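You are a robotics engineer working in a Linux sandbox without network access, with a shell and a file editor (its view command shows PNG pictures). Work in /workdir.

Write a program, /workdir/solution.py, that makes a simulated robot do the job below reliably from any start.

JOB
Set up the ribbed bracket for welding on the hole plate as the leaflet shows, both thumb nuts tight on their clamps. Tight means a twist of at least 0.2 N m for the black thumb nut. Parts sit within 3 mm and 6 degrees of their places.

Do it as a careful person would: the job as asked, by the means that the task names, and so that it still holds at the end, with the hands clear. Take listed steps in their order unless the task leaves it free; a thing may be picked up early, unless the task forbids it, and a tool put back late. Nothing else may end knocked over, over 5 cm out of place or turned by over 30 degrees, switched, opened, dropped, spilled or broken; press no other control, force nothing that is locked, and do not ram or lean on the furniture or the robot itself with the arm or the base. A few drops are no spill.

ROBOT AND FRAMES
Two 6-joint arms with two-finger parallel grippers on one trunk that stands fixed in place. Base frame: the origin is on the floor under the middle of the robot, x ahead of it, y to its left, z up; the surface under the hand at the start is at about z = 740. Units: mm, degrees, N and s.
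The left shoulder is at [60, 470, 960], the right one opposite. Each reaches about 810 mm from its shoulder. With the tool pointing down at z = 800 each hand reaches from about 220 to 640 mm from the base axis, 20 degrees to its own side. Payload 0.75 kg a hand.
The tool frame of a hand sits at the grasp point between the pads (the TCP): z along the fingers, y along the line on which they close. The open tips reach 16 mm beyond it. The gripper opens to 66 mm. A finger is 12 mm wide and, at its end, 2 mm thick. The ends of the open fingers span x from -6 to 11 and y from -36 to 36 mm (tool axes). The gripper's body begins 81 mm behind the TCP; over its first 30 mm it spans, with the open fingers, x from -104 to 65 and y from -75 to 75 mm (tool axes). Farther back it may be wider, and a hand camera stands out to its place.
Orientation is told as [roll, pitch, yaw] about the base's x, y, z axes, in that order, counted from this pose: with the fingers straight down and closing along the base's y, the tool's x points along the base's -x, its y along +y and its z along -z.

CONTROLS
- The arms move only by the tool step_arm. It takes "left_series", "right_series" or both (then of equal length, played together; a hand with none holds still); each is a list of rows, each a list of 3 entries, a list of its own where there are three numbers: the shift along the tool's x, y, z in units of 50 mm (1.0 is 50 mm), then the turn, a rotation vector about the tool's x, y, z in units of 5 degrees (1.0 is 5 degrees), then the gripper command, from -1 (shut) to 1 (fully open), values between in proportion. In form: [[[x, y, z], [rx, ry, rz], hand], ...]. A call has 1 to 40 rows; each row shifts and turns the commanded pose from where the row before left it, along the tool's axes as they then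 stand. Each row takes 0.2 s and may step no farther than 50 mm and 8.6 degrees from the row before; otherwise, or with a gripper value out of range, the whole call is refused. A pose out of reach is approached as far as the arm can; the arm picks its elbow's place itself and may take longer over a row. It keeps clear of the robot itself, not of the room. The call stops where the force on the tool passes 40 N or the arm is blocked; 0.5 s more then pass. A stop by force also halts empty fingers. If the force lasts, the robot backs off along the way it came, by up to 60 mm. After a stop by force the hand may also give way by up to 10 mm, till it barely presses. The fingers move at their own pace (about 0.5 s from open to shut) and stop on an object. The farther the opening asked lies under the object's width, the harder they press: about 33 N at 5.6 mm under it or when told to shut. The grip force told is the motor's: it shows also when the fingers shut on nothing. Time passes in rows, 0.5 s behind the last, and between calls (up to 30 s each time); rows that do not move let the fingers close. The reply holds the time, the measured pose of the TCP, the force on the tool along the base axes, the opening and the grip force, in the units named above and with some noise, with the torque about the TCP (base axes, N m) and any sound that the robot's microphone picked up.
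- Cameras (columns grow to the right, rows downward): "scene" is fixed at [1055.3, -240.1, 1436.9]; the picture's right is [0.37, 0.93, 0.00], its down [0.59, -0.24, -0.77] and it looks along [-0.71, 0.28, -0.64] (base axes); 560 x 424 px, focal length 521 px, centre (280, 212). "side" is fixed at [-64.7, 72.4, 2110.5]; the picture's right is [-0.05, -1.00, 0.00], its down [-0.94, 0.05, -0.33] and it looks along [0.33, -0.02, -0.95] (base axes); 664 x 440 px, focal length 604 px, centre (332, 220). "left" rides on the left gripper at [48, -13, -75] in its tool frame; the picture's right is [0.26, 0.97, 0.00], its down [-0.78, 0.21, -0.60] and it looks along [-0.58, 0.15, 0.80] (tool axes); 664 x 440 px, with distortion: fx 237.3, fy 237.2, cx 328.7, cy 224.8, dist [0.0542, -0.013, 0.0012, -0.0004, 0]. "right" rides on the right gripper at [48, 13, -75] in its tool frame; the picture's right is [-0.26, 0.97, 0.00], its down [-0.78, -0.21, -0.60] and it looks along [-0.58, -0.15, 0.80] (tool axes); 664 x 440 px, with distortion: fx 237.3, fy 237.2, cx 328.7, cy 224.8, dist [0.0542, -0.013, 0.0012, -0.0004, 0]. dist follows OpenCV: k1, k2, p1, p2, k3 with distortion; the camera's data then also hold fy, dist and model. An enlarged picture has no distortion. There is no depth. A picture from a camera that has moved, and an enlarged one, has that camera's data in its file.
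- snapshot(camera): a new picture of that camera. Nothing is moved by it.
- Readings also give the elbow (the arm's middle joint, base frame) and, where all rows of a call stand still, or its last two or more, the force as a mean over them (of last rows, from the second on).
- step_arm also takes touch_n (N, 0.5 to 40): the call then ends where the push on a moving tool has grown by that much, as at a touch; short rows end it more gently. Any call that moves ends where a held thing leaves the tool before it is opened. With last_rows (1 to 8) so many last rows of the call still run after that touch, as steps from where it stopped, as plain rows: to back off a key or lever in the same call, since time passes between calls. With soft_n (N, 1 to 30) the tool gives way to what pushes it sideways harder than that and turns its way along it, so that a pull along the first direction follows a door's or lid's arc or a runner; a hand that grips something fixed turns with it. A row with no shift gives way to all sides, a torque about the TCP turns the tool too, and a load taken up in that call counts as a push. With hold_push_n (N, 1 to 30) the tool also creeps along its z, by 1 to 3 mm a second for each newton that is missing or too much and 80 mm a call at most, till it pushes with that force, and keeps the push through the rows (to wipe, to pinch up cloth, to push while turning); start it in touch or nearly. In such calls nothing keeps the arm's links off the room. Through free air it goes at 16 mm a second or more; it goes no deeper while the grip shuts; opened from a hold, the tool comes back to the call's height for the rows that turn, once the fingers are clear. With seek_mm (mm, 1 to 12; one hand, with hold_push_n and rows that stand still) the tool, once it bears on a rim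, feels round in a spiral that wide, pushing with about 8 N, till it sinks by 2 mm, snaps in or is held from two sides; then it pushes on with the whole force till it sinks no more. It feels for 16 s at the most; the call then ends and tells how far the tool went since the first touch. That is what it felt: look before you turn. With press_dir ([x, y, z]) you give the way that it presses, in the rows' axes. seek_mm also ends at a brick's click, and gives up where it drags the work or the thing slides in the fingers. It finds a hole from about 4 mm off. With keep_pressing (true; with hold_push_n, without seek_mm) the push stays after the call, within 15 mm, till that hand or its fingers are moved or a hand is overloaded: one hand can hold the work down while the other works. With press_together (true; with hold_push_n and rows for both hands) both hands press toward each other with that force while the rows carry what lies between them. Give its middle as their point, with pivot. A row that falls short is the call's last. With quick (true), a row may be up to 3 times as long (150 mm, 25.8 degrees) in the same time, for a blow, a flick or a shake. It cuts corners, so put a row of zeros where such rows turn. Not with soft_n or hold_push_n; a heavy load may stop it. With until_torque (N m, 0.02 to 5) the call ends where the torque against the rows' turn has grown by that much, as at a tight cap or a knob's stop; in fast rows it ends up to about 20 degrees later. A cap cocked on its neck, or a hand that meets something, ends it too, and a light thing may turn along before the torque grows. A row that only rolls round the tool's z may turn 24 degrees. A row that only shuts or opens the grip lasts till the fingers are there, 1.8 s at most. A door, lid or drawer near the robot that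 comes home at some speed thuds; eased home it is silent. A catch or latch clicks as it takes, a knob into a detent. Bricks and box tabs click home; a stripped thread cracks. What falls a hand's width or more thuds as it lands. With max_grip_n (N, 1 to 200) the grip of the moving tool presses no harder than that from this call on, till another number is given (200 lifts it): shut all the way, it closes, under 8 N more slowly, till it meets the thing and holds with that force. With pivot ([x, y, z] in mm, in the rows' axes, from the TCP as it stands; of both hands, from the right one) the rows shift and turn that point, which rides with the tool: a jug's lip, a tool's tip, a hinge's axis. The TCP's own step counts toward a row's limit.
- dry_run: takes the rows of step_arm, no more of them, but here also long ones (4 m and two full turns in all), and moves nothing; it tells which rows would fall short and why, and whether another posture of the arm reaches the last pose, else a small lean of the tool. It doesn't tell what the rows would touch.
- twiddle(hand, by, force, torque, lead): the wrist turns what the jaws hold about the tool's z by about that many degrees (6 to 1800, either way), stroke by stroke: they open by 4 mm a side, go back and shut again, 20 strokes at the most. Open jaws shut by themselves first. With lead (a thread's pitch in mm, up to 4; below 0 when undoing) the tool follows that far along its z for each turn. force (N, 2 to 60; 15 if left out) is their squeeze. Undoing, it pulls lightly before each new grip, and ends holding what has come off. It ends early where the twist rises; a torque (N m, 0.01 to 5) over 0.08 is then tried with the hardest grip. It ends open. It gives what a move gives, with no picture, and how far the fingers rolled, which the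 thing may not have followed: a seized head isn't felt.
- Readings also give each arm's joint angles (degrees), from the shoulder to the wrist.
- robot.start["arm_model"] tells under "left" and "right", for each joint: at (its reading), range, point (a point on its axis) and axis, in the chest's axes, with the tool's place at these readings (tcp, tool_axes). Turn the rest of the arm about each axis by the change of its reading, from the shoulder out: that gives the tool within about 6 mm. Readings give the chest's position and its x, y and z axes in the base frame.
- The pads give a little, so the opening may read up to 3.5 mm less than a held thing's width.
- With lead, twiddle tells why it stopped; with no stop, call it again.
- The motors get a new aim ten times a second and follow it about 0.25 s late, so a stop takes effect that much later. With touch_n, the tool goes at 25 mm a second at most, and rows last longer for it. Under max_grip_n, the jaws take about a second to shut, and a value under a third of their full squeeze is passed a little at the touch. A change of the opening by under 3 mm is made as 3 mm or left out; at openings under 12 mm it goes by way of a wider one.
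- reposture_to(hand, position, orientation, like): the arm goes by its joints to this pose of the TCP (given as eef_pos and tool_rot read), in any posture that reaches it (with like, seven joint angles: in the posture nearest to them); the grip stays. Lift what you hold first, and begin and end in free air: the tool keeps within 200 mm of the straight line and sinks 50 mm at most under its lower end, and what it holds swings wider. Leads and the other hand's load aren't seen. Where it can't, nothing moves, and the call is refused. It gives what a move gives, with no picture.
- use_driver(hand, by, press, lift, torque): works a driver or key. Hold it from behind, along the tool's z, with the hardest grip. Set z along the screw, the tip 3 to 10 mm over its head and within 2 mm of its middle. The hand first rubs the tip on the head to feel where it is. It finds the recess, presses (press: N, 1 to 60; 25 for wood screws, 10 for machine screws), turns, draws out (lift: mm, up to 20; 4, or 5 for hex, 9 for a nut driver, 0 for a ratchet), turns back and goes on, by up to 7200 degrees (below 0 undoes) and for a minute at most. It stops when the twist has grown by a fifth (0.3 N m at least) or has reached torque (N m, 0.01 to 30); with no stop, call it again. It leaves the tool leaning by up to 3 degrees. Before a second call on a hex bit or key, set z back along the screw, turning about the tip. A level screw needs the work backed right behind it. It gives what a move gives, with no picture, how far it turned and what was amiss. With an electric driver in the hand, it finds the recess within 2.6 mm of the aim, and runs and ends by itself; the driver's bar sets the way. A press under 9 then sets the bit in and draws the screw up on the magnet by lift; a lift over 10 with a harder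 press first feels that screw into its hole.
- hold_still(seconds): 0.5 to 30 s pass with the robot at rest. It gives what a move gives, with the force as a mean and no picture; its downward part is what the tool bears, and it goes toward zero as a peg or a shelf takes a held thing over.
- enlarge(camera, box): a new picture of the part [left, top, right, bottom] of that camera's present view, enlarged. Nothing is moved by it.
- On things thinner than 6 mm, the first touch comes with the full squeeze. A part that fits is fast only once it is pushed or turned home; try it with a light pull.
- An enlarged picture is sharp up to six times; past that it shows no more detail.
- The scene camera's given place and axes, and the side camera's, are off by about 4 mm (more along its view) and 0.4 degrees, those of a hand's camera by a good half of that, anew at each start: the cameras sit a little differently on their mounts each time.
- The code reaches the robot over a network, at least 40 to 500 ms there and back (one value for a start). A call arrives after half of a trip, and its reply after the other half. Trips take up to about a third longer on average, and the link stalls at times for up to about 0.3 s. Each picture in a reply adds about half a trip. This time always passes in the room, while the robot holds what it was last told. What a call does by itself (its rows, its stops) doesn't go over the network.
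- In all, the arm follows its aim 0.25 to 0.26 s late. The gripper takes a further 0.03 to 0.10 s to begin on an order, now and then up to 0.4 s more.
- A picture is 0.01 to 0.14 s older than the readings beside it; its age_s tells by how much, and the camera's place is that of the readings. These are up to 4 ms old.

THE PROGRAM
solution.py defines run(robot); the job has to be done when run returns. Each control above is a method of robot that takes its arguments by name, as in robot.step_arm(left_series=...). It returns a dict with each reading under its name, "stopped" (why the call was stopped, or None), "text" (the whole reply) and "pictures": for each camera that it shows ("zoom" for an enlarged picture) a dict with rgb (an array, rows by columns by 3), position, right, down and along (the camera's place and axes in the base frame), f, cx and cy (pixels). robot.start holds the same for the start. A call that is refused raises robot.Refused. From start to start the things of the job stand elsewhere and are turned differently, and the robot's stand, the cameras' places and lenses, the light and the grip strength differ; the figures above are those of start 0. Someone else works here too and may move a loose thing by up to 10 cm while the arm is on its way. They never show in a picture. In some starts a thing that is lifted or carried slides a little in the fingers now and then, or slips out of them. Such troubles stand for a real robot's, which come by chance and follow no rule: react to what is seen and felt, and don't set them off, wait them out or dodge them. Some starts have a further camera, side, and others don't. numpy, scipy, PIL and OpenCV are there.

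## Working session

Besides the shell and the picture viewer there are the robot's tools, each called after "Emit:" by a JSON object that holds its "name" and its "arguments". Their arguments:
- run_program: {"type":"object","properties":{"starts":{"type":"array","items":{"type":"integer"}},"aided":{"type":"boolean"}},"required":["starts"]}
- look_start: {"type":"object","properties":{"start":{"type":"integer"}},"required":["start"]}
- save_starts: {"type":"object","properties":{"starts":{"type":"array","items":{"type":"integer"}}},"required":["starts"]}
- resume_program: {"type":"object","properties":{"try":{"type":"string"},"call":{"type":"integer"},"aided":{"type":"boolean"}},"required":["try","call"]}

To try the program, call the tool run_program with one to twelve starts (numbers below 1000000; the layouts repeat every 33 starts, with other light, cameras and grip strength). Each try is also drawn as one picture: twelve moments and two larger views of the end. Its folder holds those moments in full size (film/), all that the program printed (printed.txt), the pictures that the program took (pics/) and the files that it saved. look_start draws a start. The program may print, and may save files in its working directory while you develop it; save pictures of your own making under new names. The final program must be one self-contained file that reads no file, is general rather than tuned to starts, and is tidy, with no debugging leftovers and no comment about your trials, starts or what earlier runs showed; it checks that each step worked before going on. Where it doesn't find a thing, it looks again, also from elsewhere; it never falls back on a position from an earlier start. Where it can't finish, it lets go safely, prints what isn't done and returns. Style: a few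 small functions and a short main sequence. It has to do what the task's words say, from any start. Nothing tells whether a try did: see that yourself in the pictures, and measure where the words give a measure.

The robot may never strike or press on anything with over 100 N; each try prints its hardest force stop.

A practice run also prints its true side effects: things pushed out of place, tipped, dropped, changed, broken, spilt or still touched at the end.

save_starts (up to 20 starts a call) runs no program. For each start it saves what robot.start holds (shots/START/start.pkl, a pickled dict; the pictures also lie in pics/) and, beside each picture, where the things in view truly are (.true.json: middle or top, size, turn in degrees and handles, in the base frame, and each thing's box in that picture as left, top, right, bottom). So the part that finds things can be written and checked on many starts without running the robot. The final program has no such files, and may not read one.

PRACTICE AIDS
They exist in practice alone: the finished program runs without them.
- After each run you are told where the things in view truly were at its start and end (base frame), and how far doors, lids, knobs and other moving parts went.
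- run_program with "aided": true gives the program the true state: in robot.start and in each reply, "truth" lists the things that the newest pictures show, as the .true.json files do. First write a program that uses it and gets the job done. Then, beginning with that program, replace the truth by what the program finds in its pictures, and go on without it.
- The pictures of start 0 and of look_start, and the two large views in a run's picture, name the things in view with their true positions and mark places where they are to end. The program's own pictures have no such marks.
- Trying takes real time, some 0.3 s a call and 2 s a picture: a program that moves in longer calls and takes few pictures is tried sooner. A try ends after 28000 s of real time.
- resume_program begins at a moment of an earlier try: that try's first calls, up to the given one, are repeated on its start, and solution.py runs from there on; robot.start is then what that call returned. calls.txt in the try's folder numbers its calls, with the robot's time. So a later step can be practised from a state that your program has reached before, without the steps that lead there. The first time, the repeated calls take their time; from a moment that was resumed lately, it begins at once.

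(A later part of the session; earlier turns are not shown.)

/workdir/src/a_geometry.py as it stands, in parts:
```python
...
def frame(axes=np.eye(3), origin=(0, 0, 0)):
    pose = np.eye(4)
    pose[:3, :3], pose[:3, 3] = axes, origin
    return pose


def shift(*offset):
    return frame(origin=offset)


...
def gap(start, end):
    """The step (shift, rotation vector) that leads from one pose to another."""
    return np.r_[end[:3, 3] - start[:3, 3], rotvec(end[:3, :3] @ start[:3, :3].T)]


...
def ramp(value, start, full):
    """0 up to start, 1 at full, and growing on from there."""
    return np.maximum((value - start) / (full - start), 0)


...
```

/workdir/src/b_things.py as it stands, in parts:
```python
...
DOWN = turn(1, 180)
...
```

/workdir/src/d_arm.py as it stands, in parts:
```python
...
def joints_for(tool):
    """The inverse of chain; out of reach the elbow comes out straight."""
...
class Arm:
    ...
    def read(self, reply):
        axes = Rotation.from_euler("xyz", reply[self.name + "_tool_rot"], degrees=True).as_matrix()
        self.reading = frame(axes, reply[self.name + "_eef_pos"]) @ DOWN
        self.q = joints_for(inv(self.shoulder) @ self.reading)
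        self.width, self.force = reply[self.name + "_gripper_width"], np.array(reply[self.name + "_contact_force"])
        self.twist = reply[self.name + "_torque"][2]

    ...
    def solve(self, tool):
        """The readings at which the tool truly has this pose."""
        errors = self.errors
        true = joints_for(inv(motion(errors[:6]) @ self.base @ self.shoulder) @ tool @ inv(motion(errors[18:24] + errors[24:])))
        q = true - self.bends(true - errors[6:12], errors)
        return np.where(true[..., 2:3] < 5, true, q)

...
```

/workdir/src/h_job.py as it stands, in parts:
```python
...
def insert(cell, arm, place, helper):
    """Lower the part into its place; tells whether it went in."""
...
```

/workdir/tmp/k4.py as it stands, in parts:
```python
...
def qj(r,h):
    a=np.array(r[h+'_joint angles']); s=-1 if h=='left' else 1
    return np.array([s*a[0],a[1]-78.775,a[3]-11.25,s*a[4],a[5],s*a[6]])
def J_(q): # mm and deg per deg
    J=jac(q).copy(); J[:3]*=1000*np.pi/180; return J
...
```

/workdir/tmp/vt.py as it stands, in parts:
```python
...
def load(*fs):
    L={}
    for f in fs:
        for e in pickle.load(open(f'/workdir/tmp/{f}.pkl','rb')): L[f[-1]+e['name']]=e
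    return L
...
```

```bash
cd /workdir; cat > tmp/k5.py <<'EOF'
import sys; sys.path.insert(0,'/workdir/tmp')
exec(open('/workdir/tmp/k4.py').read().split("SETS=")[0])
rec=pickle.load(open('tmp/ramp.pkl','rb')); f=lambda a:' '.join('%5.2f'%x for x in a)
h='left'; sh=shift(60,470,960); prev=None
for e in rec:
    r=e['r']; C=inv(sh)@e['cmd'][h]; qc=joints_for(C)
    x=joints_for(inv(sh)@frame(Rotation.from_euler('xyz',r[h+'_tool_rot'],degrees=True).as_matrix(),r[h+'_eef_pos'])@DOWN)
    J=J_(x); W=np.diag([1/.08]*3+[1/.035]*3); q=x+np.linalg.solve(J.T@W@W@J+np.eye(6)/.035**2,(qj(r,h)-x)/.035**2)
    if prev is not None:
        s=gap(prev[2],C); print('%4.1f %4.2f'%(norm(s[:3]),norm(s[3:])),'| dc',f(qc-prev[0]),'| dq',f(q-prev[1]),'| e',f(q-qc))
    prev=qc,q,C
print(q)
EOF
python3 tmp/k5.py
```

```text
 0.4 0.05 | dc  0.05 -0.00  0.00  0.00  0.00 -0.00 | dq  0.02 -0.00  0.05 -0.01 -0.03  0.02 | e -0.21  0.28  0.37  0.20 -0.19 -0.14
 0.4 0.05 | dc  0.05  0.00  0.00 -0.00  0.00 -0.00 | dq  0.08 -0.00  0.05 -0.06  0.00  0.11 | e -0.18  0.27  0.42  0.14 -0.19 -0.03
 0.4 0.05 | dc  0.05  0.00  0.00  0.00  0.00  0.00 | dq  0.08  0.03 -0.00 -0.02 -0.01  0.10 | e -0.15  0.31  0.42  0.12 -0.20  0.07
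 0.4 0.05 | dc  0.05  0.00  0.00 -0.00  0.00  0.00 | dq -0.01  0.01  0.01 -0.00 -0.01 -0.00 | e -0.21  0.32  0.43  0.12 -0.21  0.07
 0.4 0.05 | dc  0.05  0.00  0.00  0.00 -0.00 -0.00 | dq  0.01  0.02  0.00  0.01  0.01 -0.04 | e -0.25  0.34  0.43  0.13 -0.20  0.03
 0.4 0.05 | dc  0.05  0.00  0.00  0.00  0.00  0.00 | dq  0.07  0.00  0.02 -0.00 -0.01  0.14 | e -0.22  0.35  0.45  0.12 -0.20  0.16
 0.4 0.05 | dc  0.05  0.00 -0.00  0.00  0.00 -0.00 | dq  0.00  0.03 -0.01  0.27  0.19 -0.54 | e -0.27  0.37  0.45  0.40 -0.01 -0.38
 0.4 0.05 | dc  0.05  0.00  0.00 -0.00 -0.00 -0.00 | dq  0.00  0.02 -0.03  0.00  0.03 -0.00 | e -0.32  0.39  0.41  0.40  0.02 -0.38
 0.4 0.05 | dc  0.05  0.00 -0.00  0.00  0.00 -0.00 | dq  0.05  0.01 -0.00  0.02 -0.00  0.02 | e -0.32  0.40  0.41  0.41  0.02 -0.36
 0.4 0.05 | dc  0.05 -0.00  0.00 -0.00 -0.00  0.00 | dq  0.01  0.01 -0.01  0.00 -0.00  0.00 | e -0.36  0.41  0.40  0.42  0.01 -0.36
 0.4 0.05 | dc  0.05  0.00 -0.00  0.00  0.00 -0.00 | dq  0.12  0.02 -0.01 -0.02  0.11  0.02 | e -0.29  0.42  0.39  0.40  0.12 -0.34
 0.4 0.05 | dc  0.05  0.00 -0.00 -0.00 -0.00  0.00 | dq  0.06  0.01  0.00  0.02 -0.03  0.07 | e -0.28  0.43  0.39  0.42  0.10 -0.27
 0.4 0.05 | dc  0.05 -0.00  0.00  0.00  0.00 -0.00 | dq  0.13 -0.06  0.05 -0.21  0.04 -0.00 | e -0.20  0.37  0.44  0.21  0.13 -0.27
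 0.4 0.05 | dc  0.05  0.00  0.00 -0.00 -0.00  0.00 | dq  0.08  0.02  0.01 -0.09  0.01  0.02 | e -0.18  0.39  0.45  0.12  0.14 -0.25
 0.4 0.05 | dc  0.05  0.00 -0.00  0.00  0.00 -0.00 | dq  0.06  0.05 -0.04 -0.03 -0.02  0.09 | e -0.17  0.44  0.41  0.09  0.13 -0.16
 0.4 0.05 | dc  0.05  0.00  0.00  0.00 -0.00 -0.00 | dq  0.07  0.02 -0.01 -0.02  0.01  0.09 | e -0.14  0.46  0.40  0.07  0.14 -0.07
 0.4 0.05 | dc  0.05  0.00 -0.00  0.00  0.00  0.00 | dq -0.00  0.01  0.00 -0.00 -0.01  0.00 | e -0.19  0.47  0.40  0.07  0.13 -0.07
 0.4 0.05 | dc  0.05 -0.00  0.00 -0.00 -0.00  0.00 | dq  0.05  0.01  0.01 -0.07 -0.00  0.10 | e -0.19  0.48  0.41  0.00  0.13  0.04
 0.4 0.05 | dc  0.05 -0.00  0.00 -0.00 -0.00  0.00 | dq  0.07 -0.00  0.00  0.01  0.01  0.03 | e -0.17  0.48  0.41  0.01  0.13  0.06
 0.4 0.05 | dc  0.05  0.00 -0.00  0.00  0.00  0.00 | dq  0.05  0.00  0.02 -0.02 -0.04  0.08 | e -0.18  0.48  0.44 -0.01  0.10  0.14
 0.4 0.05 | dc  0.05 -0.00  0.00 -0.00 -0.00  0.00 | dq  0.06  0.00  0.05  0.28 -0.01 -0.41 | e -0.16  0.48  0.48  0.28  0.09 -0.27
 0.4 0.05 | dc  0.05  0.00 -0.00  0.00  0.00 -0.00 | dq -0.01  0.01 -0.00  0.02  0.00  0.04 | e -0.22  0.49  0.48  0.29  0.09 -0.23
 0.4 0.05 | dc  0.05 -0.00  0.00 -0.00 -0.00  0.00 | dq  0.01  0.01  0.01  0.00 -0.00  0.00 | e -0.26  0.50  0.49  0.30  0.09 -0.23
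 0.4 0.05 | dc  0.05  0.00  0.00 -0.00  0.00  0.00 | dq  0.10  0.02 -0.03  0.03 -0.04 -0.01 | e -0.21  0.52  0.46  0.32  0.05 -0.24
 0.4 0.05 | dc  0.05  0.00 -0.00  0.00  0.00 -0.00 | dq  0.02  0.01  0.01 -0.02  0.02  0.02 | e -0.24  0.52  0.46  0.30  0.07 -0.22
 0.4 0.05 | dc  0.05 -0.00  0.00 -0.00 -0.00  0.00 | dq  0.01  0.01  0.01  0.00 -0.00  0.00 | e -0.28  0.53  0.47  0.30  0.07 -0.21
 0.4 0.05 | dc  0.05  0.00  0.00 -0.00  0.00  0.00 | dq  0.03 -0.00  0.00  0.01  0.01  0.06 | e -0.30  0.53  0.47  0.32  0.08 -0.15
 0.4 0.05 | dc  0.05  0.00 -0.00  0.00  0.00 -0.00 | dq  0.29  0.03  0.01 -0.32  0.00  0.07 | e -0.06  0.56  0.48 -0.01  0.08 -0.08
 0.4 0.05 | dc  0.05  0.00  0.00 -0.00  0.00  0.00 | dq  0.01 -0.00  0.02 -0.01  0.00  0.01 | e -0.10  0.56  0.50 -0.02  0.09 -0.07
 0.4 0.05 | dc -0.05  0.00  0.00  0.00  0.00 -0.00 | dq  0.00  0.00  0.00  0.00  0.00  0.00 | e -0.05  0.56  0.50 -0.02  0.09 -0.07
 0.4 0.05 | dc -0.05 -0.00  0.00 -0.00 -0.00  0.00 | dq  0.01 -0.01  0.04 -0.00 -0.03  0.01 | e  0.01  0.55  0.54 -0.02  0.06 -0.06
 0.4 0.05 | dc -0.05  0.00  0.00  0.00  0.00  0.00 | dq -0.01 -0.00  0.04 -0.00 -0.06 -0.00 | e  0.05  0.55  0.58 -0.02 -0.00 -0.06
 0.4 0.05 | dc -0.05  0.00 -0.00  0.00  0.00 -0.00 | dq  0.00 -0.00  0.02  0.00  0.00  0.00 | e  0.10  0.54  0.60 -0.02 -0.00 -0.06
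 0.4 0.05 | dc -0.05 -0.00  0.00 -0.00 -0.00  0.00 | dq -0.01  0.00  0.01 -0.00 -0.00 -0.00 | e  0.15  0.55  0.61 -0.02 -0.00 -0.06
 0.4 0.05 | dc -0.05  0.00  0.00  0.00  0.00 -0.00 | dq  0.02 -0.04  0.02  0.02  0.01 -0.09 | e  0.22  0.51  0.63  0.00  0.01 -0.16
 0.4 0.05 | dc -0.05  0.00 -0.00  0.00  0.00 -0.00 | dq -0.00 -0.01  0.01 -0.00  0.00 -0.00 | e  0.27  0.51  0.64 -0.00  0.01 -0.16
 0.4 0.05 | dc -0.05 -0.00  0.00 -0.00 -0.00  0.00 | dq -0.20  0.02 -0.04  0.11  0.18  0.00 | e  0.12  0.53  0.60  0.11  0.19 -0.15
 0.4 0.05 | dc -0.05  0.00 -0.00  0.00  0.00 -0.00 | dq -0.01 -0.00 -0.00  0.05  0.00 -0.03 | e  0.16  0.53  0.59  0.17  0.19 -0.18
 0.4 0.05 | dc -0.05 -0.00  0.00 -0.00 -0.00  0.00 | dq -0.14 -0.01  0.00  0.05 -0.01  0.01 | e  0.07  0.52  0.60  0.21  0.18 -0.17
 0.4 0.05 | dc -0.05  0.00 -0.00  0.00  0.00  0.00 | dq  0.00 -0.01 -0.00  0.00  0.01 -0.00 | e  0.12  0.50  0.59  0.21  0.18 -0.17
 0.4 0.05 | dc -0.05  0.00 -0.00  0.00  0.00  0.00 | dq -0.01  0.00 -0.01 -0.00 -0.00 -0.00 | e  0.16  0.51  0.59  0.21  0.18 -0.17
 0.4 0.05 | dc -0.05 -0.00  0.00  0.00 -0.00 -0.00 | dq -0.14  0.02 -0.00  0.05  0.01 -0.19 | e  0.07  0.53  0.59  0.26  0.19 -0.36
 0.4 0.05 | dc -0.05  0.00  0.00  0.00  0.00  0.00 | dq -0.00  0.03 -0.07  0.00  0.04 -0.00 | e  0.12  0.56  0.52  0.26  0.22 -0.36
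 0.4 0.05 | dc -0.05  0.00  0.00 -0.00 -0.00  0.00 | dq -0.17  0.01  0.01  0.03 -0.02 -0.19 | e -0.00  0.57  0.53  0.30  0.21 -0.55
 0.4 0.05 | dc -0.05  0.00 -0.00  0.00  0.00 -0.00 | dq -0.01  0.01 -0.02  0.01  0.00  0.04 | e  0.04  0.58  0.50  0.31  0.21 -0.52
 0.4 0.05 | dc -0.05  0.00 -0.00 -0.00 -0.00  0.00 | dq  0.01 -0.01 -0.00 -0.50 -0.29  0.87 | e  0.09  0.57  0.50 -0.19 -0.08  0.36
 0.4 0.05 | dc -0.05 -0.00  0.00  0.00  0.00 -0.00 | dq -0.01  0.00  0.01 -0.00 -0.00 -0.00 | e  0.14  0.58  0.51 -0.19 -0.09  0.36
 0.4 0.05 | dc -0.05  0.00  0.00 -0.00 -0.00  0.00 | dq -0.13 -0.02  0.05  0.27 -0.03 -0.31 | e  0.06  0.56  0.56  0.08 -0.11  0.05
 0.4 0.05 | dc -0.05  0.00 -0.00  0.00  0.00 -0.00 | dq -0.01 -0.00  0.00  0.01 -0.00 -0.01 | e  0.10  0.56  0.56  0.10 -0.12  0.04
 0.4 0.05 | dc -0.05 -0.00  0.00 -0.00 -0.00  0.00 | dq -0.01  0.00  0.01 -0.00 -0.00 -0.00 | e  0.15  0.56  0.57  0.09 -0.12  0.04
 0.4 0.05 | dc -0.05  0.00 -0.00  0.00  0.00  0.00 | dq -0.17 -0.00 -0.02  0.12  0.02 -0.28 | e  0.02  0.56  0.54  0.21 -0.10 -0.24
 0.4 0.05 | dc -0.05  0.00  0.00 -0.00 -0.00  0.00 | dq  0.00  0.00  0.00  0.00  0.00  0.00 | e  0.07  0.56  0.54  0.21 -0.10 -0.24
 0.4 0.05 | dc -0.05  0.00  0.00 -0.00  0.00 -0.00 | dq -0.01  0.00 -0.01 -0.00 -0.00 -0.00 | e  0.11  0.56  0.54  0.21 -0.10 -0.24
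 0.4 0.05 | dc -0.05  0.00  0.00 -0.00  0.00  0.00 | dq -0.15  0.03 -0.02  0.10  0.01 -0.21 | e  0.02  0.59  0.52  0.31 -0.09 -0.45
 0.4 0.05 | dc -0.05  0.00  0.00  0.00  0.00 -0.00 | dq  0.01 -0.00 -0.01  0.00  0.00  0.00 | e  0.07  0.58  0.51  0.31 -0.09 -0.45
 0.4 0.05 | dc -0.05 -0.00  0.00  0.00  0.00 -0.00 | dq  0.01  0.01 -0.02 -0.38  0.07  0.59 | e  0.14  0.60  0.48 -0.08 -0.02  0.14
 0.4 0.05 | dc -0.05  0.00  0.00  0.00  0.00  0.00 | dq -0.01  0.00 -0.01 -0.00 -0.00 -0.00 | e  0.18  0.60  0.48 -0.08 -0.02  0.14
 0.4 0.05 | dc -0.05  0.00  0.00 -0.00  0.00  0.00 | dq  0.01 -0.01 -0.01 -0.03  0.03  0.01 | e  0.23  0.60  0.47 -0.11  0.00  0.15
 0.4 0.05 | dc -0.05  0.00 -0.00  0.00  0.00  0.00 | dq -0.05  0.01 -0.01  0.00  0.00  0.02 | e  0.23  0.60  0.46 -0.10  0.01  0.17
13.3 1.50 | dc  1.50  0.00  0.00  0.00 -0.00 -0.00 | dq  1.23 -0.00 -0.01  0.33  0.02 -0.30 | e -0.03  0.60  0.45  0.22  0.02 -0.13
13.3 1.50 | dc -1.50  0.00  0.00 -0.00  0.00  0.00 | dq -1.25 -0.00 -0.02 -0.33  0.19  0.49 | e  0.22  0.60  0.43 -0.11  0.22  0.36
13.3 1.50 | dc  1.50  0.00  0.00  0.00 -0.00 -0.00 | dq  1.27  0.08 -0.20  0.44  0.25 -0.48 | e -0.01  0.68  0.23  0.33  0.47 -0.12
13.3 1.50 | dc -1.50  0.00  0.00 -0.00  0.00  0.00 | dq -1.33 -0.02 -0.03 -0.13 -0.07  0.08 | e  0.16  0.66  0.21  0.20  0.39 -0.04
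13.3 1.50 | dc  1.50  0.00  0.00  0.00 -0.00 -0.00 | dq  1.51 -0.00 -0.02 -0.26  0.03  0.30 | e  0.17  0.66  0.18 -0.06  0.42  0.25
13.3 1.50 | dc -1.50  0.00  0.00 -0.00  0.00  0.00 | dq -1.61  0.01 -0.01  0.33 -0.22 -0.42 | e  0.05  0.66  0.17  0.27  0.21 -0.17
13.3 1.50 | dc  1.50  0.00  0.00  0.00 -0.00 -0.00 | dq  1.58  0.06 -0.01 -0.39 -0.05  0.53 | e  0.13  0.72  0.17 -0.11  0.16  0.36
13.3 1.50 | dc -1.50  0.00  0.00 -0.00  0.00  0.00 | dq -1.65 -0.02  0.03  0.31  0.03 -0.44 | e -0.02  0.69  0.20  0.20  0.19 -0.08
13.3 1.50 | dc  1.50  0.00  0.00  0.00 -0.00 -0.00 | dq  1.64  0.00  0.00 -0.13 -0.00  0.12 | e  0.12  0.70  0.20  0.06  0.18  0.04
13.3 1.50 | dc -1.50  0.00  0.00 -0.00  0.00  0.00 | dq -1.50  0.02 -0.00  0.03 -0.04 -0.01 | e  0.12  0.72  0.20  0.10  0.14  0.03
13.3 1.50 | dc  1.50  0.00  0.00  0.00 -0.00 -0.00 | dq  1.43 -0.00 -0.01 -0.00  0.07  0.01 | e  0.05  0.71  0.19  0.09  0.21  0.05
13.3 1.50 | dc -1.50  0.00  0.00 -0.00  0.00  0.00 | dq -1.47 -0.01  0.00  0.02  0.00 -0.09 | e  0.08  0.70  0.20  0.11  0.21 -0.05
 1.8 0.20 | dc  0.20  0.00  0.00  0.00 -0.00 -0.00 | dq -0.00 -0.00  0.02  0.02 -0.01  0.09 | e -0.12  0.69  0.22  0.13  0.20  0.05
 1.8 0.20 | dc -0.20  0.00 -0.00 -0.00  0.00  0.00 | dq -0.01  0.00  0.03 -0.01 -0.02 -0.05 | e  0.07  0.70  0.26  0.13  0.18 -0.00
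 1.8 0.20 | dc  0.20  0.00  0.00  0.00 -0.00 -0.00 | dq  0.02 -0.00  0.01 -0.02  0.00  0.07 | e -0.11  0.69  0.27  0.10  0.18  0.06
 1.8 0.20 | dc -0.20  0.00 -0.00 -0.00  0.00  0.00 | dq -0.01  0.01 -0.00  0.03 -0.01 -0.06 | e  0.08  0.70  0.26  0.13  0.18 -0.00
 1.8 0.20 | dc  0.20  0.00  0.00  0.00 -0.00 -0.00 | dq  0.01  0.00  0.00 -0.03 -0.00  0.06 | e -0.12  0.70  0.27  0.10  0.18  0.06
 1.8 0.20 | dc -0.20  0.00 -0.00 -0.00  0.00  0.00 | dq -0.00  0.03 -0.03  0.02  0.03 -0.01 | e  0.08  0.73  0.24  0.12  0.21  0.06
 1.8 0.20 | dc  0.20  0.00  0.00  0.00 -0.00 -0.00 | dq  0.00  0.02 -0.03  0.00  0.03 -0.00 | e -0.12  0.75  0.21  0.12  0.24  0.05
 1.8 0.20 | dc -0.20  0.00 -0.00 -0.00  0.00  0.00 | dq  0.00  0.00  0.00  0.00  0.00  0.00 | e  0.08  0.75  0.21  0.12  0.24  0.05
 1.8 0.20 | dc  0.20  0.00  0.00  0.00 -0.00 -0.00 | dq  0.09  0.05 -0.04  0.03 -0.03  0.13 | e -0.03  0.80  0.16  0.15  0.20  0.18
 1.8 0.20 | dc -0.20  0.00 -0.00 -0.00  0.00  0.00 | dq  0.01 -0.00  0.00 -0.02 -0.01 -0.04 | e  0.18  0.80  0.17  0.14  0.19  0.14
 1.8 0.20 | dc  0.20  0.00  0.00  0.00 -0.00 -0.00 | dq -0.01  0.02 -0.01 -0.00 -0.01 -0.00 | e -0.03  0.81  0.16  0.13  0.19  0.14
 1.8 0.20 | dc -0.20  0.00 -0.00 -0.00  0.00  0.00 | dq  0.00  0.00  0.00  0.00  0.00  0.00 | e  0.17  0.81  0.16  0.13  0.19  0.14
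[-32.48 -51.16  82.83 -13.4   42.38  36.17]
```

```bash
cd /workdir && ls && wc -l src/*.py && cat src/a_geometry.py src/b_things.py
```

```text
__pycache__
build.py
dev.py
exp
kin.py
mont.py
ov.py
pics
rp.py
runs
shots
solution.py
src
start0
tmp
  212 src/a_geometry.py
  199 src/b_things.py
  213 src/c_vision.py
  249 src/d_arm.py
  202 src/e_cell.py
   90 src/f_find.py
  113 src/g_plan.py
  295 src/h_job.py
  129 src/z_debug.py
 1702 total
"""Sets up the ribbed bracket on the hole plate, as the leaflet shows.

Things are found by laying edge models of them on camera pictures. All poses are 4 x 4 matrices in the station's
frame: origin in the middle of the hole plate's top, x away from the robot, y along the plate, z up; mm and degrees.
"""
import copy
import itertools

import cv2
import numpy as np
from numpy.linalg import inv, norm
from scipy.spatial import ConvexHull, cKDTree
from scipy.spatial.transform import Rotation

# ---------------------------------------------------------------- poses

UP = np.array([0.0, 0.0, 1.0])
SAME = np.eye(4)


def rot(vector):
    return Rotation.from_rotvec(np.radians(vector)).as_matrix()


def rotvec(matrix):
    return np.degrees(Rotation.from_matrix(matrix).as_rotvec())


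def frame(axes=np.eye(3), origin=(0, 0, 0)):
    pose = np.eye(4)
    pose[:3, :3], pose[:3, 3] = axes, origin
    return pose


def shift(*offset):
    return frame(origin=offset)


def turn(axis, degrees):
    """A turn about axis 0, 1 or 2; an array of angles gives an array of turns."""
    radians, i, j = np.radians(degrees), (axis + 1) % 3, (axis + 2) % 3
    pose = np.tile(SAME, (*np.shape(radians), 1, 1))
    pose[..., i, i] = pose[..., j, j] = np.cos(radians)
    pose[..., j, i], pose[..., i, j] = np.sin(radians), -np.sin(radians)
    return pose


def apply(pose, points):
    """The points moved by a pose, or by each of an array of poses."""
    origin = pose[..., None, :3, 3] if pose.ndim > 2 else pose[:3, 3]
    return np.asarray(points, float) @ np.swapaxes(pose[..., :3, :3], -1, -2) + origin


def unit(vectors):
    return vectors / np.maximum(norm(vectors, axis=-1, keepdims=True), 1e-9)


def motion(step, about=np.zeros(3)):
    """The motion of a step (shift, rotation vector) that turns about the given point."""
    return frame(rot(step[3:]), about + step[:3]) @ shift(*-about)


def gap(start, end):
    """The step (shift, rotation vector) that leads from one pose to another."""
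    return np.r_[end[:3, 3] - start[:3, 3], rotvec(end[:3, :3] @ start[:3, :3].T)]


def angle(a, b):
    return np.degrees(np.arccos(np.clip((a * b).sum(-1), -1, 1)))


def ramp(value, start, full):
    """0 up to start, 1 at full, and growing on from there."""
    return np.maximum((value - start) / (full - start), 0)


def doubt(shifts, turns, axes=SAME):
    """A spread: one column for each way in which a pose may be off by one sigma, along and about the given axes."""
    return np.kron(np.eye(2), axes[:3, :3]) * np.r_[np.broadcast_to(shifts, 3), np.broadcast_to(turns, 3)]


# ---------------------------------------------------------------- shapes

def outline(length, width, radius=0.0, x=0.0, y=0.0):
    """A rectangle with rounded corners, anticlockwise."""
    steps = np.linspace(0, 90, 7) if radius else [45]
    return np.array([(x + sx * (length / 2 - radius) + radius * np.cos(np.radians(90 * k + a)),
                      y + sy * (width / 2 - radius) + radius * np.sin(np.radians(90 * k + a)))
                     for k, (sx, sy) in enumerate([(1, 1), (-1, 1), (-1, -1), (1, -1)]) for a in steps])


def circle(diameter, x=0.0, y=0.0):
    a = np.linspace(0, 2 * np.pi, 40, endpoint=False)
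    return np.c_[x + diameter / 2 * np.cos(a), y + diameter / 2 * np.sin(a)]


def side_normals(loop):
    along = unit(np.roll(loop, -1, 0) - loop)
    return np.c_[along[:, 1], -along[:, 0], np.zeros(len(loop))]


def inset(loop, by):
    after = side_normals(loop)[:, :2]
    before = np.roll(after, 1, 0)
    return loop - by * (after + before) / (1 + (after * before).sum(1, keepdims=True))


class Slab:
    """Loops (points, lower chamfer, upper chamfer) extruded from z0 to z1; all but the first are holes."""
    CELL, RIM = 0.2, 8.0

    def __init__(self, loops, z0, z1, place=SAME):
        self.loops = [(p if i == 0 else p[::-1], lo, hi) for i, (p, lo, hi) in enumerate(loops)]
        self.z0, self.z1, self.place = z0, z1, place
        self.low, self.high = np.r_[loops[0][0].min(0), z0], np.r_[loops[0][0].max(0), z1]
        self.fields = [self.field([inset(p, (lo, 0, hi)[k]) for p, lo, hi in self.loops]) for k in range(3)]

    def field(self, loops):
        size = np.ceil((self.high - self.low + 2 * self.RIM)[:2] / self.CELL).astype(int) + 1
        solid = np.zeros(size[::-1], np.uint8)
        corners = [np.round((p - self.low[:2] + self.RIM) / self.CELL * 16).astype(np.int32) for p in loops]
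        cv2.fillPoly(solid, corners, 1, shift=4)
        return (cv2.distanceTransform(1 - solid, cv2.DIST_L2, 5) - cv2.distanceTransform(solid, cv2.DIST_L2, 5)) * self.CELL

    def distance(self, points):
        """Signed distance of points given in the slab's own frame."""
        flat = points[..., :2] - self.low[:2] + self.RIM
        near = np.clip(flat, 0, (np.array(self.fields[0].shape[::-1]) - 1) * self.CELL)
        col, row = np.moveaxis(np.round(near / self.CELL).astype(int), -1, 0)
        lower, middle, upper = (f[row, col] for f in self.fields)
        under, over = self.z0 - points[..., 2], points[..., 2] - self.z1
        return np.maximum.reduce([middle + norm(flat - near, axis=-1), under, over,
                                  (lower + under) * 0.707, (upper + over) * 0.707])

    def hides(self, points, eye):
        """Which of the points it hides from the eye (both in its own frame)."""
        rays = eye - points + 1e-9
        a, b = (self.low - points) / rays, (self.high - points) / rays
        enter, leave = np.minimum(a, b).max(1).clip(0), np.maximum(a, b).min(1).clip(None, 1)
        hidden = enter < leave
        share = enter[hidden, None] + (leave - enter)[hidden, None] * np.linspace(0.12, 0.995, 14) ** 2
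        hidden[hidden] = (self.distance(points[hidden, None] + share[..., None] * rays[hidden, None]) < -0.05).any(1)
        return hidden

    def solid(self):
        """Points that fill it, 2 mm apart at most."""
        axes = [np.linspace(lo + 0.2, hi - 0.2, int((hi - lo) / 2) + 2) for lo, hi in zip(self.low, self.high)]
        points = np.stack(np.meshgrid(*axes), -1).reshape(-1, 3)
        return apply(self.place, points[self.distance(points) < 0.4])

    def edges(self, spacing):
        """Samples of its edges, as rows of: point, tangent, the two faces' normals, 1 for a crease."""
        rows = []
        for loop, lo, hi in self.loops:
            walls = side_normals(loop)
            for z, chamfer, cap in ((self.z0, lo, -UP), (self.z1, hi, UP)):
                caps, bevels = np.tile(cap, (len(loop), 1)), unit(walls + cap)
                rims = [(0, 0, walls, caps)] if not chamfer else [(chamfer, 0, bevels, caps), (0, chamfer, walls, bevels)]
                for inward, back, first, second in rims:
                    rows.append(rim_samples(inset(loop, inward), z - cap[2] * back, first, second, spacing))
            height = self.z1 - hi - self.z0 - lo
            count = max(1, round(height / spacing))
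            for z in self.z0 + lo + height * (np.arange(count) + 0.5) / count:
                before = np.roll(walls, 1, 0)
                rows.append(np.c_[loop, np.full(len(loop), z), np.tile(UP, (len(loop), 1)), walls, before,
                                  (walls * before).sum(1) < 0.85])
        rows = np.vstack(rows)
        axes = [rows[:, k:k + 3] @ self.place[:3, :3].T for k in (3, 6, 9)]
        return np.c_[apply(self.place, rows[:, :3]), *axes, rows[:, 12]]


def rim_samples(loop, z, first, second, spacing):
    sides = np.roll(loop, -1, 0) - loop
    lengths = norm(sides, axis=1)
    ends = np.cumsum(lengths)
    count = max(12, round(ends[-1] / spacing))
    at = (np.arange(count) + 0.37) * ends[-1] / count
    k = np.searchsorted(ends, at)
    points = loop[k] + unit(sides[k]) * (at - ends[k] + lengths[k])[:, None]
    return np.c_[points, np.full(count, z), unit(sides[k]), np.zeros(count), first[k], second[k], np.ones(count)]


class Shape:
    """A rigid body made of slabs."""

    def __init__(self, *slabs, spacing=1.2):
        self.slabs = slabs
        self.edges = np.vstack([slab.edges(spacing) for slab in slabs])
        self.solid = np.vstack([slab.solid() for slab in slabs])
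        self.corners = self.edges[ConvexHull(self.edges[:, :3]).vertices, :3]
        self.middle = self.solid.mean(0)
        self.radius = norm(self.corners - self.middle, axis=1).max()

    def distance(self, points):
        return np.min([slab.distance(apply(inv(slab.place), points)) for slab in self.slabs], axis=0)

    def hides(self, pose, points, eye):
        backs = [inv(pose @ slab.place) for slab in self.slabs]
        return np.any([slab.hides(apply(b, points), apply(b, eye)) for slab, b in zip(self.slabs, backs)], axis=0)


def hull_points(corners, spacing):
    """Points that cover the surface of the corners' convex hull."""
    points = [corners]
    for a, b, c in corners[ConvexHull(corners).simplices]:
        count = int(norm([a - b, b - c, c - a], axis=1).max() / spacing) + 1
        shares = np.array([(i, j) for i in range(count + 1) for j in range(count + 1 - i)]) / count
        points.append(a + shares @ [b - a, c - a])
    points = np.vstack(points)
    return points[np.unique(np.round(points / spacing), axis=0, return_index=True)[1]]


# ---------------------------------------------------------------- the gripper (tool axes)

TIP = np.array([3.0, 0.0, 16.0])
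OPEN = 66.0
FINGER = [(16, -2, 8, 0, 3), (-15, -13.5, 14.5, 3, 16.5), (-34, -21, 19, 4.8, 22), (-43, -26, 28, 5.7, 24),
          (-53, -30, 29, 6.5, 25), (-72, -25, 22, 7, 26)]  # sections: z, x from, x to, y from, y to
BODY = [([(-26, -72), (24, -72), (32, -94), (32, -101), (-36, -101), (-36, -94)], 76),
        ([(-40, -100), (-104, -92), (-116, -118), (-74, -139), (-40, -133)], 25),
        ([(20, -86), (46, -75), (57, -69), (66, -84), (52, -93), (20, -93)], 22),
        ([(-36, -101), (20, -101), (38, -135), (38, -200), (-30, -200)], 32)]  # outlines in x and z, half widths
FINGER_BLOCKS = [(np.array([(x, side * y, z) for z, *span in pair for x in span[:2] for y in span[2:]], float), side)
                 for pair in zip(FINGER, FINGER[1:]) for side in (-1, 1)]
BLOCKS = FINGER_BLOCKS + [(np.array([(x, y, z) for x, z in loop for y in (-half, half)], float), 0) for loop, half in BODY]
SKIN = np.vstack([np.c_[points, np.full(len(points), side)] for corners, side in BLOCKS
                  for points in [hull_points(corners, np.interp(corners[:, 2].max(), [-100, -30, 16], [18, 10, 4]))]])
SKIN_ROOM = np.minimum((TIP[2] - SKIN[:, 2]) * 0.06, 6)


def gripper_skin(opening):
    """Points on the gripper at an opening, or at each of an array of openings."""
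    return SKIN[:, :3] + np.multiply.outer(opening, np.outer(SKIN[:, 3], [0, 0.5, 0]))


HULL = gripper_skin(OPEN)[ConvexHull(gripper_skin(OPEN)).vertices]


class Fingertips:
    """The edges of the open fingertips that the hand's own camera sees; it can be fitted like a Shape."""

    def __init__(self):
        lines = [((7.8, 0, 16), (-1.6, 0, 16), 12), ((-1.6, 0, 16), (-21.9, 5.6, -40), 50), ((7.8, 3.1, 16), (14.2, 16.4, -15), 30)]
        rows = []
        for side, (start, end, count) in itertools.product((-1, 1), lines):
            start, end = ((np.array(p) + [0, OPEN / 2, 0]) * [1, side, 1] for p in (start, end))
            rows += [np.r_[start + share * (end - start), unit(end - start), UP, -UP, 1] for share in np.linspace(0.08, 0.92, count)]
        self.edges = np.array(rows)

    def hides(self, pose, points, eye):
        return np.zeros(len(points), bool)


# ---------------------------------------------------------------- the station and the parts

TABLE = -25.0
ACROSS = turn(2, 90)
ON_EDGE = turn(0, 90)
DOWN = turn(1, 180)
STUD_HEIGHT = 28.6

HOLE_PLATE = Shape(Slab([(outline(140, 290, 5), 0, 0)] + [(circle(16.3, x, y), 0, 1.05) for x in (-50, 0, 50)
                                                          for y in range(-125, 126, 50) if x or abs(y) < 100], TABLE, 0),
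                   *(Slab([(circle(8, 0, y), 0, 1.1)], 0, STUD_HEIGHT) for y in (-125, 125)), spacing=2)
RACK_SLOTS = {"web": [shift(-20, 290, -15.5) @ ACROSS], "rib": [shift(58, 290 + y, -20) for y in (-66, -22, 22, 66)]}
FURNITURE = [(25, 290, 150, 200, 5), (-20, 290, 14, 112, 24), *((58, 290 + y, 58, 14, 22) for y in (-66, -22, 22, 66)),
             (-140, 220, 44, 220, 10), (-150, 35.5, 93, 19, 10), (-15, -265, 300, 16, 10), (-15, -355, 300, 16, 10)]  # x, y, sizes
TABLE_AREA = np.array([(-250, -560), (290, 560)])


def plate_shape(length, thickness, hole, hole_at, slotted):
    holes = [(circle(hole, x), 0.75, 0.75) for x in (-hole_at, hole_at)]
    slots = [(outline(20.4, 4.4, 0, x), 0.75, 0.75) for x in (-32, 32) if slotted]
    return Shape(Slab([(outline(length, 56, 5), 0, 0), *holes, *slots], 0, thickness), spacing=1.6)


def sheet_shape(half):
    """An upright sheet, 4 mm thick, from the right half of its outline."""
    half = np.array(half, float)
    return Shape(Slab([(np.vstack([half, half[::-1] * [-1, 1]]), 0, 0)], -2, 2, ON_EDGE))


def web_shape():
    tab = [(22, 0), (22, -3.5), (23, -4.5), (41, -4.5), (42, -3.5), (42, 0)]
    slot = [(3.7, 50), (2.3, 48.6), (2.3, 24.7), (-2.3, 24.7), (-2.3, 48.6), (-3.7, 50)]
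    return sheet_shape([*tab, (62, 0), (62, 50), *((48 + x, z) for x, z in slot), *((x, 50 - z) for x, z in tab[::-1]),
                        *((16 + x, z) for x, z in slot)])


class Grasp:
    """A way to hold a part: the tool's pose in the part's frame, the width held and what speaks against it."""

    def __init__(self, point, closing, pitch, depth, width, cost):
        self.pose = shift(*point) @ closing @ turn(1, pitch) @ DOWN @ shift(*(depth * UP - TIP))
        self.point, self.width, self.cost = np.array(point, float), width, cost
        self.opening = min(width + 13, OPEN)

    def slipped(self, pose):
        """The same grasp with the tool in another pose on the part."""
        grasp = copy.copy(self)
        grasp.pose = pose
        return grasp


def pinches(point, width, depth=3.0, closing=SAME, cost=0.0, pitches=range(-180, 180, 10)):
    """Grasps that close along the y of the closing axes, leaning about that line by each of the pitches."""
    return [Grasp(point, closing, pitch, depth, width, cost) for pitch in pitches]


def edge_pinches(point, width, thickness, closing=SAME, cost=0.0):
    """Grasps across a plate from the z side of the closing axes, the fingertips level with its far face or past it."""
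    return [Grasp(point, closing, pitch, (thickness / 2 + past - 5 * abs(np.sin(lean))) / np.cos(lean), width, cost + shallow)
            for pitch in range(-55, 56, 5) for lean in [np.radians(pitch)] for past, shallow in ((-0.6, 3), (3, 0.5), (5.5, 0))]


class Kind:
    """What is known of a kind of part.

    turns: its symmetries; rests: the attitudes in which it can lie, the usual one first; entry: the height over its
    place at which it meets its mate; play: the sideways error allowed there; drop: how far it may slide down by itself.
    """

    def __init__(self, name, shape, mass, tint, turns, rests, grasps, entry, play, drop=0.0, tows=()):
        self.name, self.shape, self.mass, self.tint, self.turns = name, shape, mass, tint, np.array(turns)
        self.entry, self.play, self.drop, self.tows = entry, play, drop, list(tows)
        self.rests = [shift(*-apply(rest, shape.middle)[:2], -apply(rest, shape.corners)[:, 2].min()) @ rest for rest in rests]
        self.grasps = [grasp for grasp in grasps if self.admits(grasp)]

    def admits(self, grasp):
        skin = apply(grasp.pose, gripper_skin(grasp.width + 3))
        return (self.shape.distance(skin) > 0.3 + SKIN_ROOM * (SKIN[:, 3] == 0)).all()


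def plate_kind(name, length, thickness, hole, hole_at, mass, tint, entry, play, drop):
    grasps = [grasp for x in (0, -7, 7, -14, 14, -24, 24)
              for grasp in edge_pinches((x, 0, thickness / 2), 56, thickness, cost=(x / 12) ** 2)]
    rim = length / 2 - hole_at - hole / 2
    tows = [grasp for closing in (ACROSS, inv(ACROSS))
            for grasp in edge_pinches((length / 2 - rim / 2, 0, thickness / 2 + 1), rim, thickness - 2, closing)[::3]]
    for grasp in tows:
        grasp.opening = rim + 7
    return Kind(name, plate_shape(length, thickness, hole, hole_at, tint == "steel"), mass, tint, HALF_TURNS, [SAME], grasps,
                entry, play, drop, tows)


def sheet_grasps(places, spans):
    """Grasps by the faces at the given places, and by the edges (closing axes, width) for a sheet that lies flat."""
    faces = [grasp for x, z in places for grasp in pinches((x, 0, z), 4, 5, cost=abs(x) / 30, pitches=range(-90, 91, 5))]
    return faces + [grasp for closing, width in spans for side in (0, 180)
                    for grasp in edge_pinches((0, 0, 25), width, 4, ON_EDGE @ turn(0, side) @ closing, cost=3)[::3]]


HALF_TURNS = turn(2, [0, 180])
SPINS = turn(2, np.arange(0, 360, 15))
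LYING, UPTURNED = turn(1, 90), turn(1, 180)
FLAT = [turn(0, 90)]
FOUR_WAYS = turn(2, [0, 90, 180, 270])

PIN = Kind("locating pin", Shape(Slab([(circle(16), 1.5, 1.5)], 0, 52)), 0.08, "brass",
           [*SPINS, *(shift(0, 0, 52) @ UPTURNED @ SPINS)], [SAME, LYING], pinches((0, 0, 40), 16, 4), 25, 1.2, drop=4)
COPPER = plate_kind("copper plate", 200, 4, 16.5, 75, 0.39, "orange", 27, 1.0, 5)
FOOT = plate_kind("foot plate", 200, 5, 16.5, 75, 0.41, "steel", 23, 1.0, 2)
TOP = plate_kind("top plate", 150, 6, 12.5, 59, 0.37, "steel", 4.5, 0.45, 0)
CLAMP = Kind("strap clamp", Shape(Slab([(outline(55, 24, 3, 8.5), 0, 0), (circle(8.5), 0.6, 0.6)], 9, 21),
                                  Slab([(outline(8.5, 22, 0, -14.5), 0, 0)], 0, 9)), 0.1, "orange",
             [SAME], [turn(1, 11), turn(0, 90), turn(0, -90), UPTURNED, turn(1, -90)],
             [grasp for k, closing in enumerate(FOUR_WAYS) for grasp in
              (pinches((8.5, 0, 15), 55, 2, closing, cost=3) if k % 2 else pinches((6, 0, 15.5), 24, 3, closing))]
             + [grasp for side in (90, -90) for grasp in pinches((10, 0, 15), 12, 3, turn(0, side), cost=3)],
             STUD_HEIGHT - 9, 0.7)
NUT = Kind("thumb nut", Shape(Slab([(circle(26.8), 0, 0), (circle(8.4), 0, 0.5)], 5, 16),
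                              Slab([(circle(18), 0, 0), (circle(8.4), 0.5, 0)], 0, 5)), 0.04, "black",
           SPINS, [SAME, UPTURNED, LYING], pinches((0, 0, 11), 26.8, 3, pitches=range(-180, 180, 5)), STUD_HEIGHT - 21, 0.6)
WEB = Kind("web", web_shape(), 0.19, "steel", HALF_TURNS, FLAT,
           sheet_grasps([(0, 35), (-30, 37), (30, 37)], [(SAME, 50)]), 4.5, 0.45)
RIB = Kind("rib", sheet_shape([(2.3, 25.3), (2.3, 1.4), (3.7, 0), (27, 0), (27, 50)]), 0.08, "steel", HALF_TURNS,
           FLAT, sheet_grasps([(0, 39), (-13, 39), (13, 39)], [(SAME, 50), (ACROSS, 54), (inv(ACROSS), 54)]), 50, 0.6)
BOSS = Kind("weld boss", Shape(Slab([(circle(22), 0, 0.8), (circle(8), 0, 0.6)], 0, 14),
                               Slab([(circle(12), 1.2, 0), (circle(8), 0.3, 0)], -6, 0)), 0.04, "steel",
            SPINS, [SAME, LYING, UPTURNED], pinches((0, 0, 8), 22, 3, pitches=range(-180, 180, 5)), 6, 0.7)

LEAFLET = [(PIN, [shift(0, y, TABLE) for y in (-75, 75)]),
           (COPPER, [ACROSS]),
           (FOOT, [shift(0, 0, 4) @ ACROSS]),
           (CLAMP, [shift(0, -125, 0) @ ACROSS, shift(0, 125, 0) @ inv(ACROSS)]),
           (NUT, [shift(0, y, 21) for y in (-125, 125)]),
           (WEB, [shift(0, 0, 9) @ ACROSS]),
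           (RIB, [shift(0, y, 9) for y in (-48, -16, 16, 48)]),
           (TOP, [shift(0, 0, 59) @ ACROSS]),
           (BOSS, [shift(0, y, 65) for y in (-59, 59)])]


class Part:
    """One part: where it was last seen (None if it is lost) and the place that it has been fitted in, if any."""

    def __init__(self, kind):
        self.kind, self.pose, self.place, self.failures = kind, None, None, 0

    @property
    def body(self):
        return self.kind.shape, self.pose

    @property
    def middle(self):
        return apply(self.pose, self.kind.shape.middle)


class Mishap(Exception):
    """A step did not go as planned."""
```

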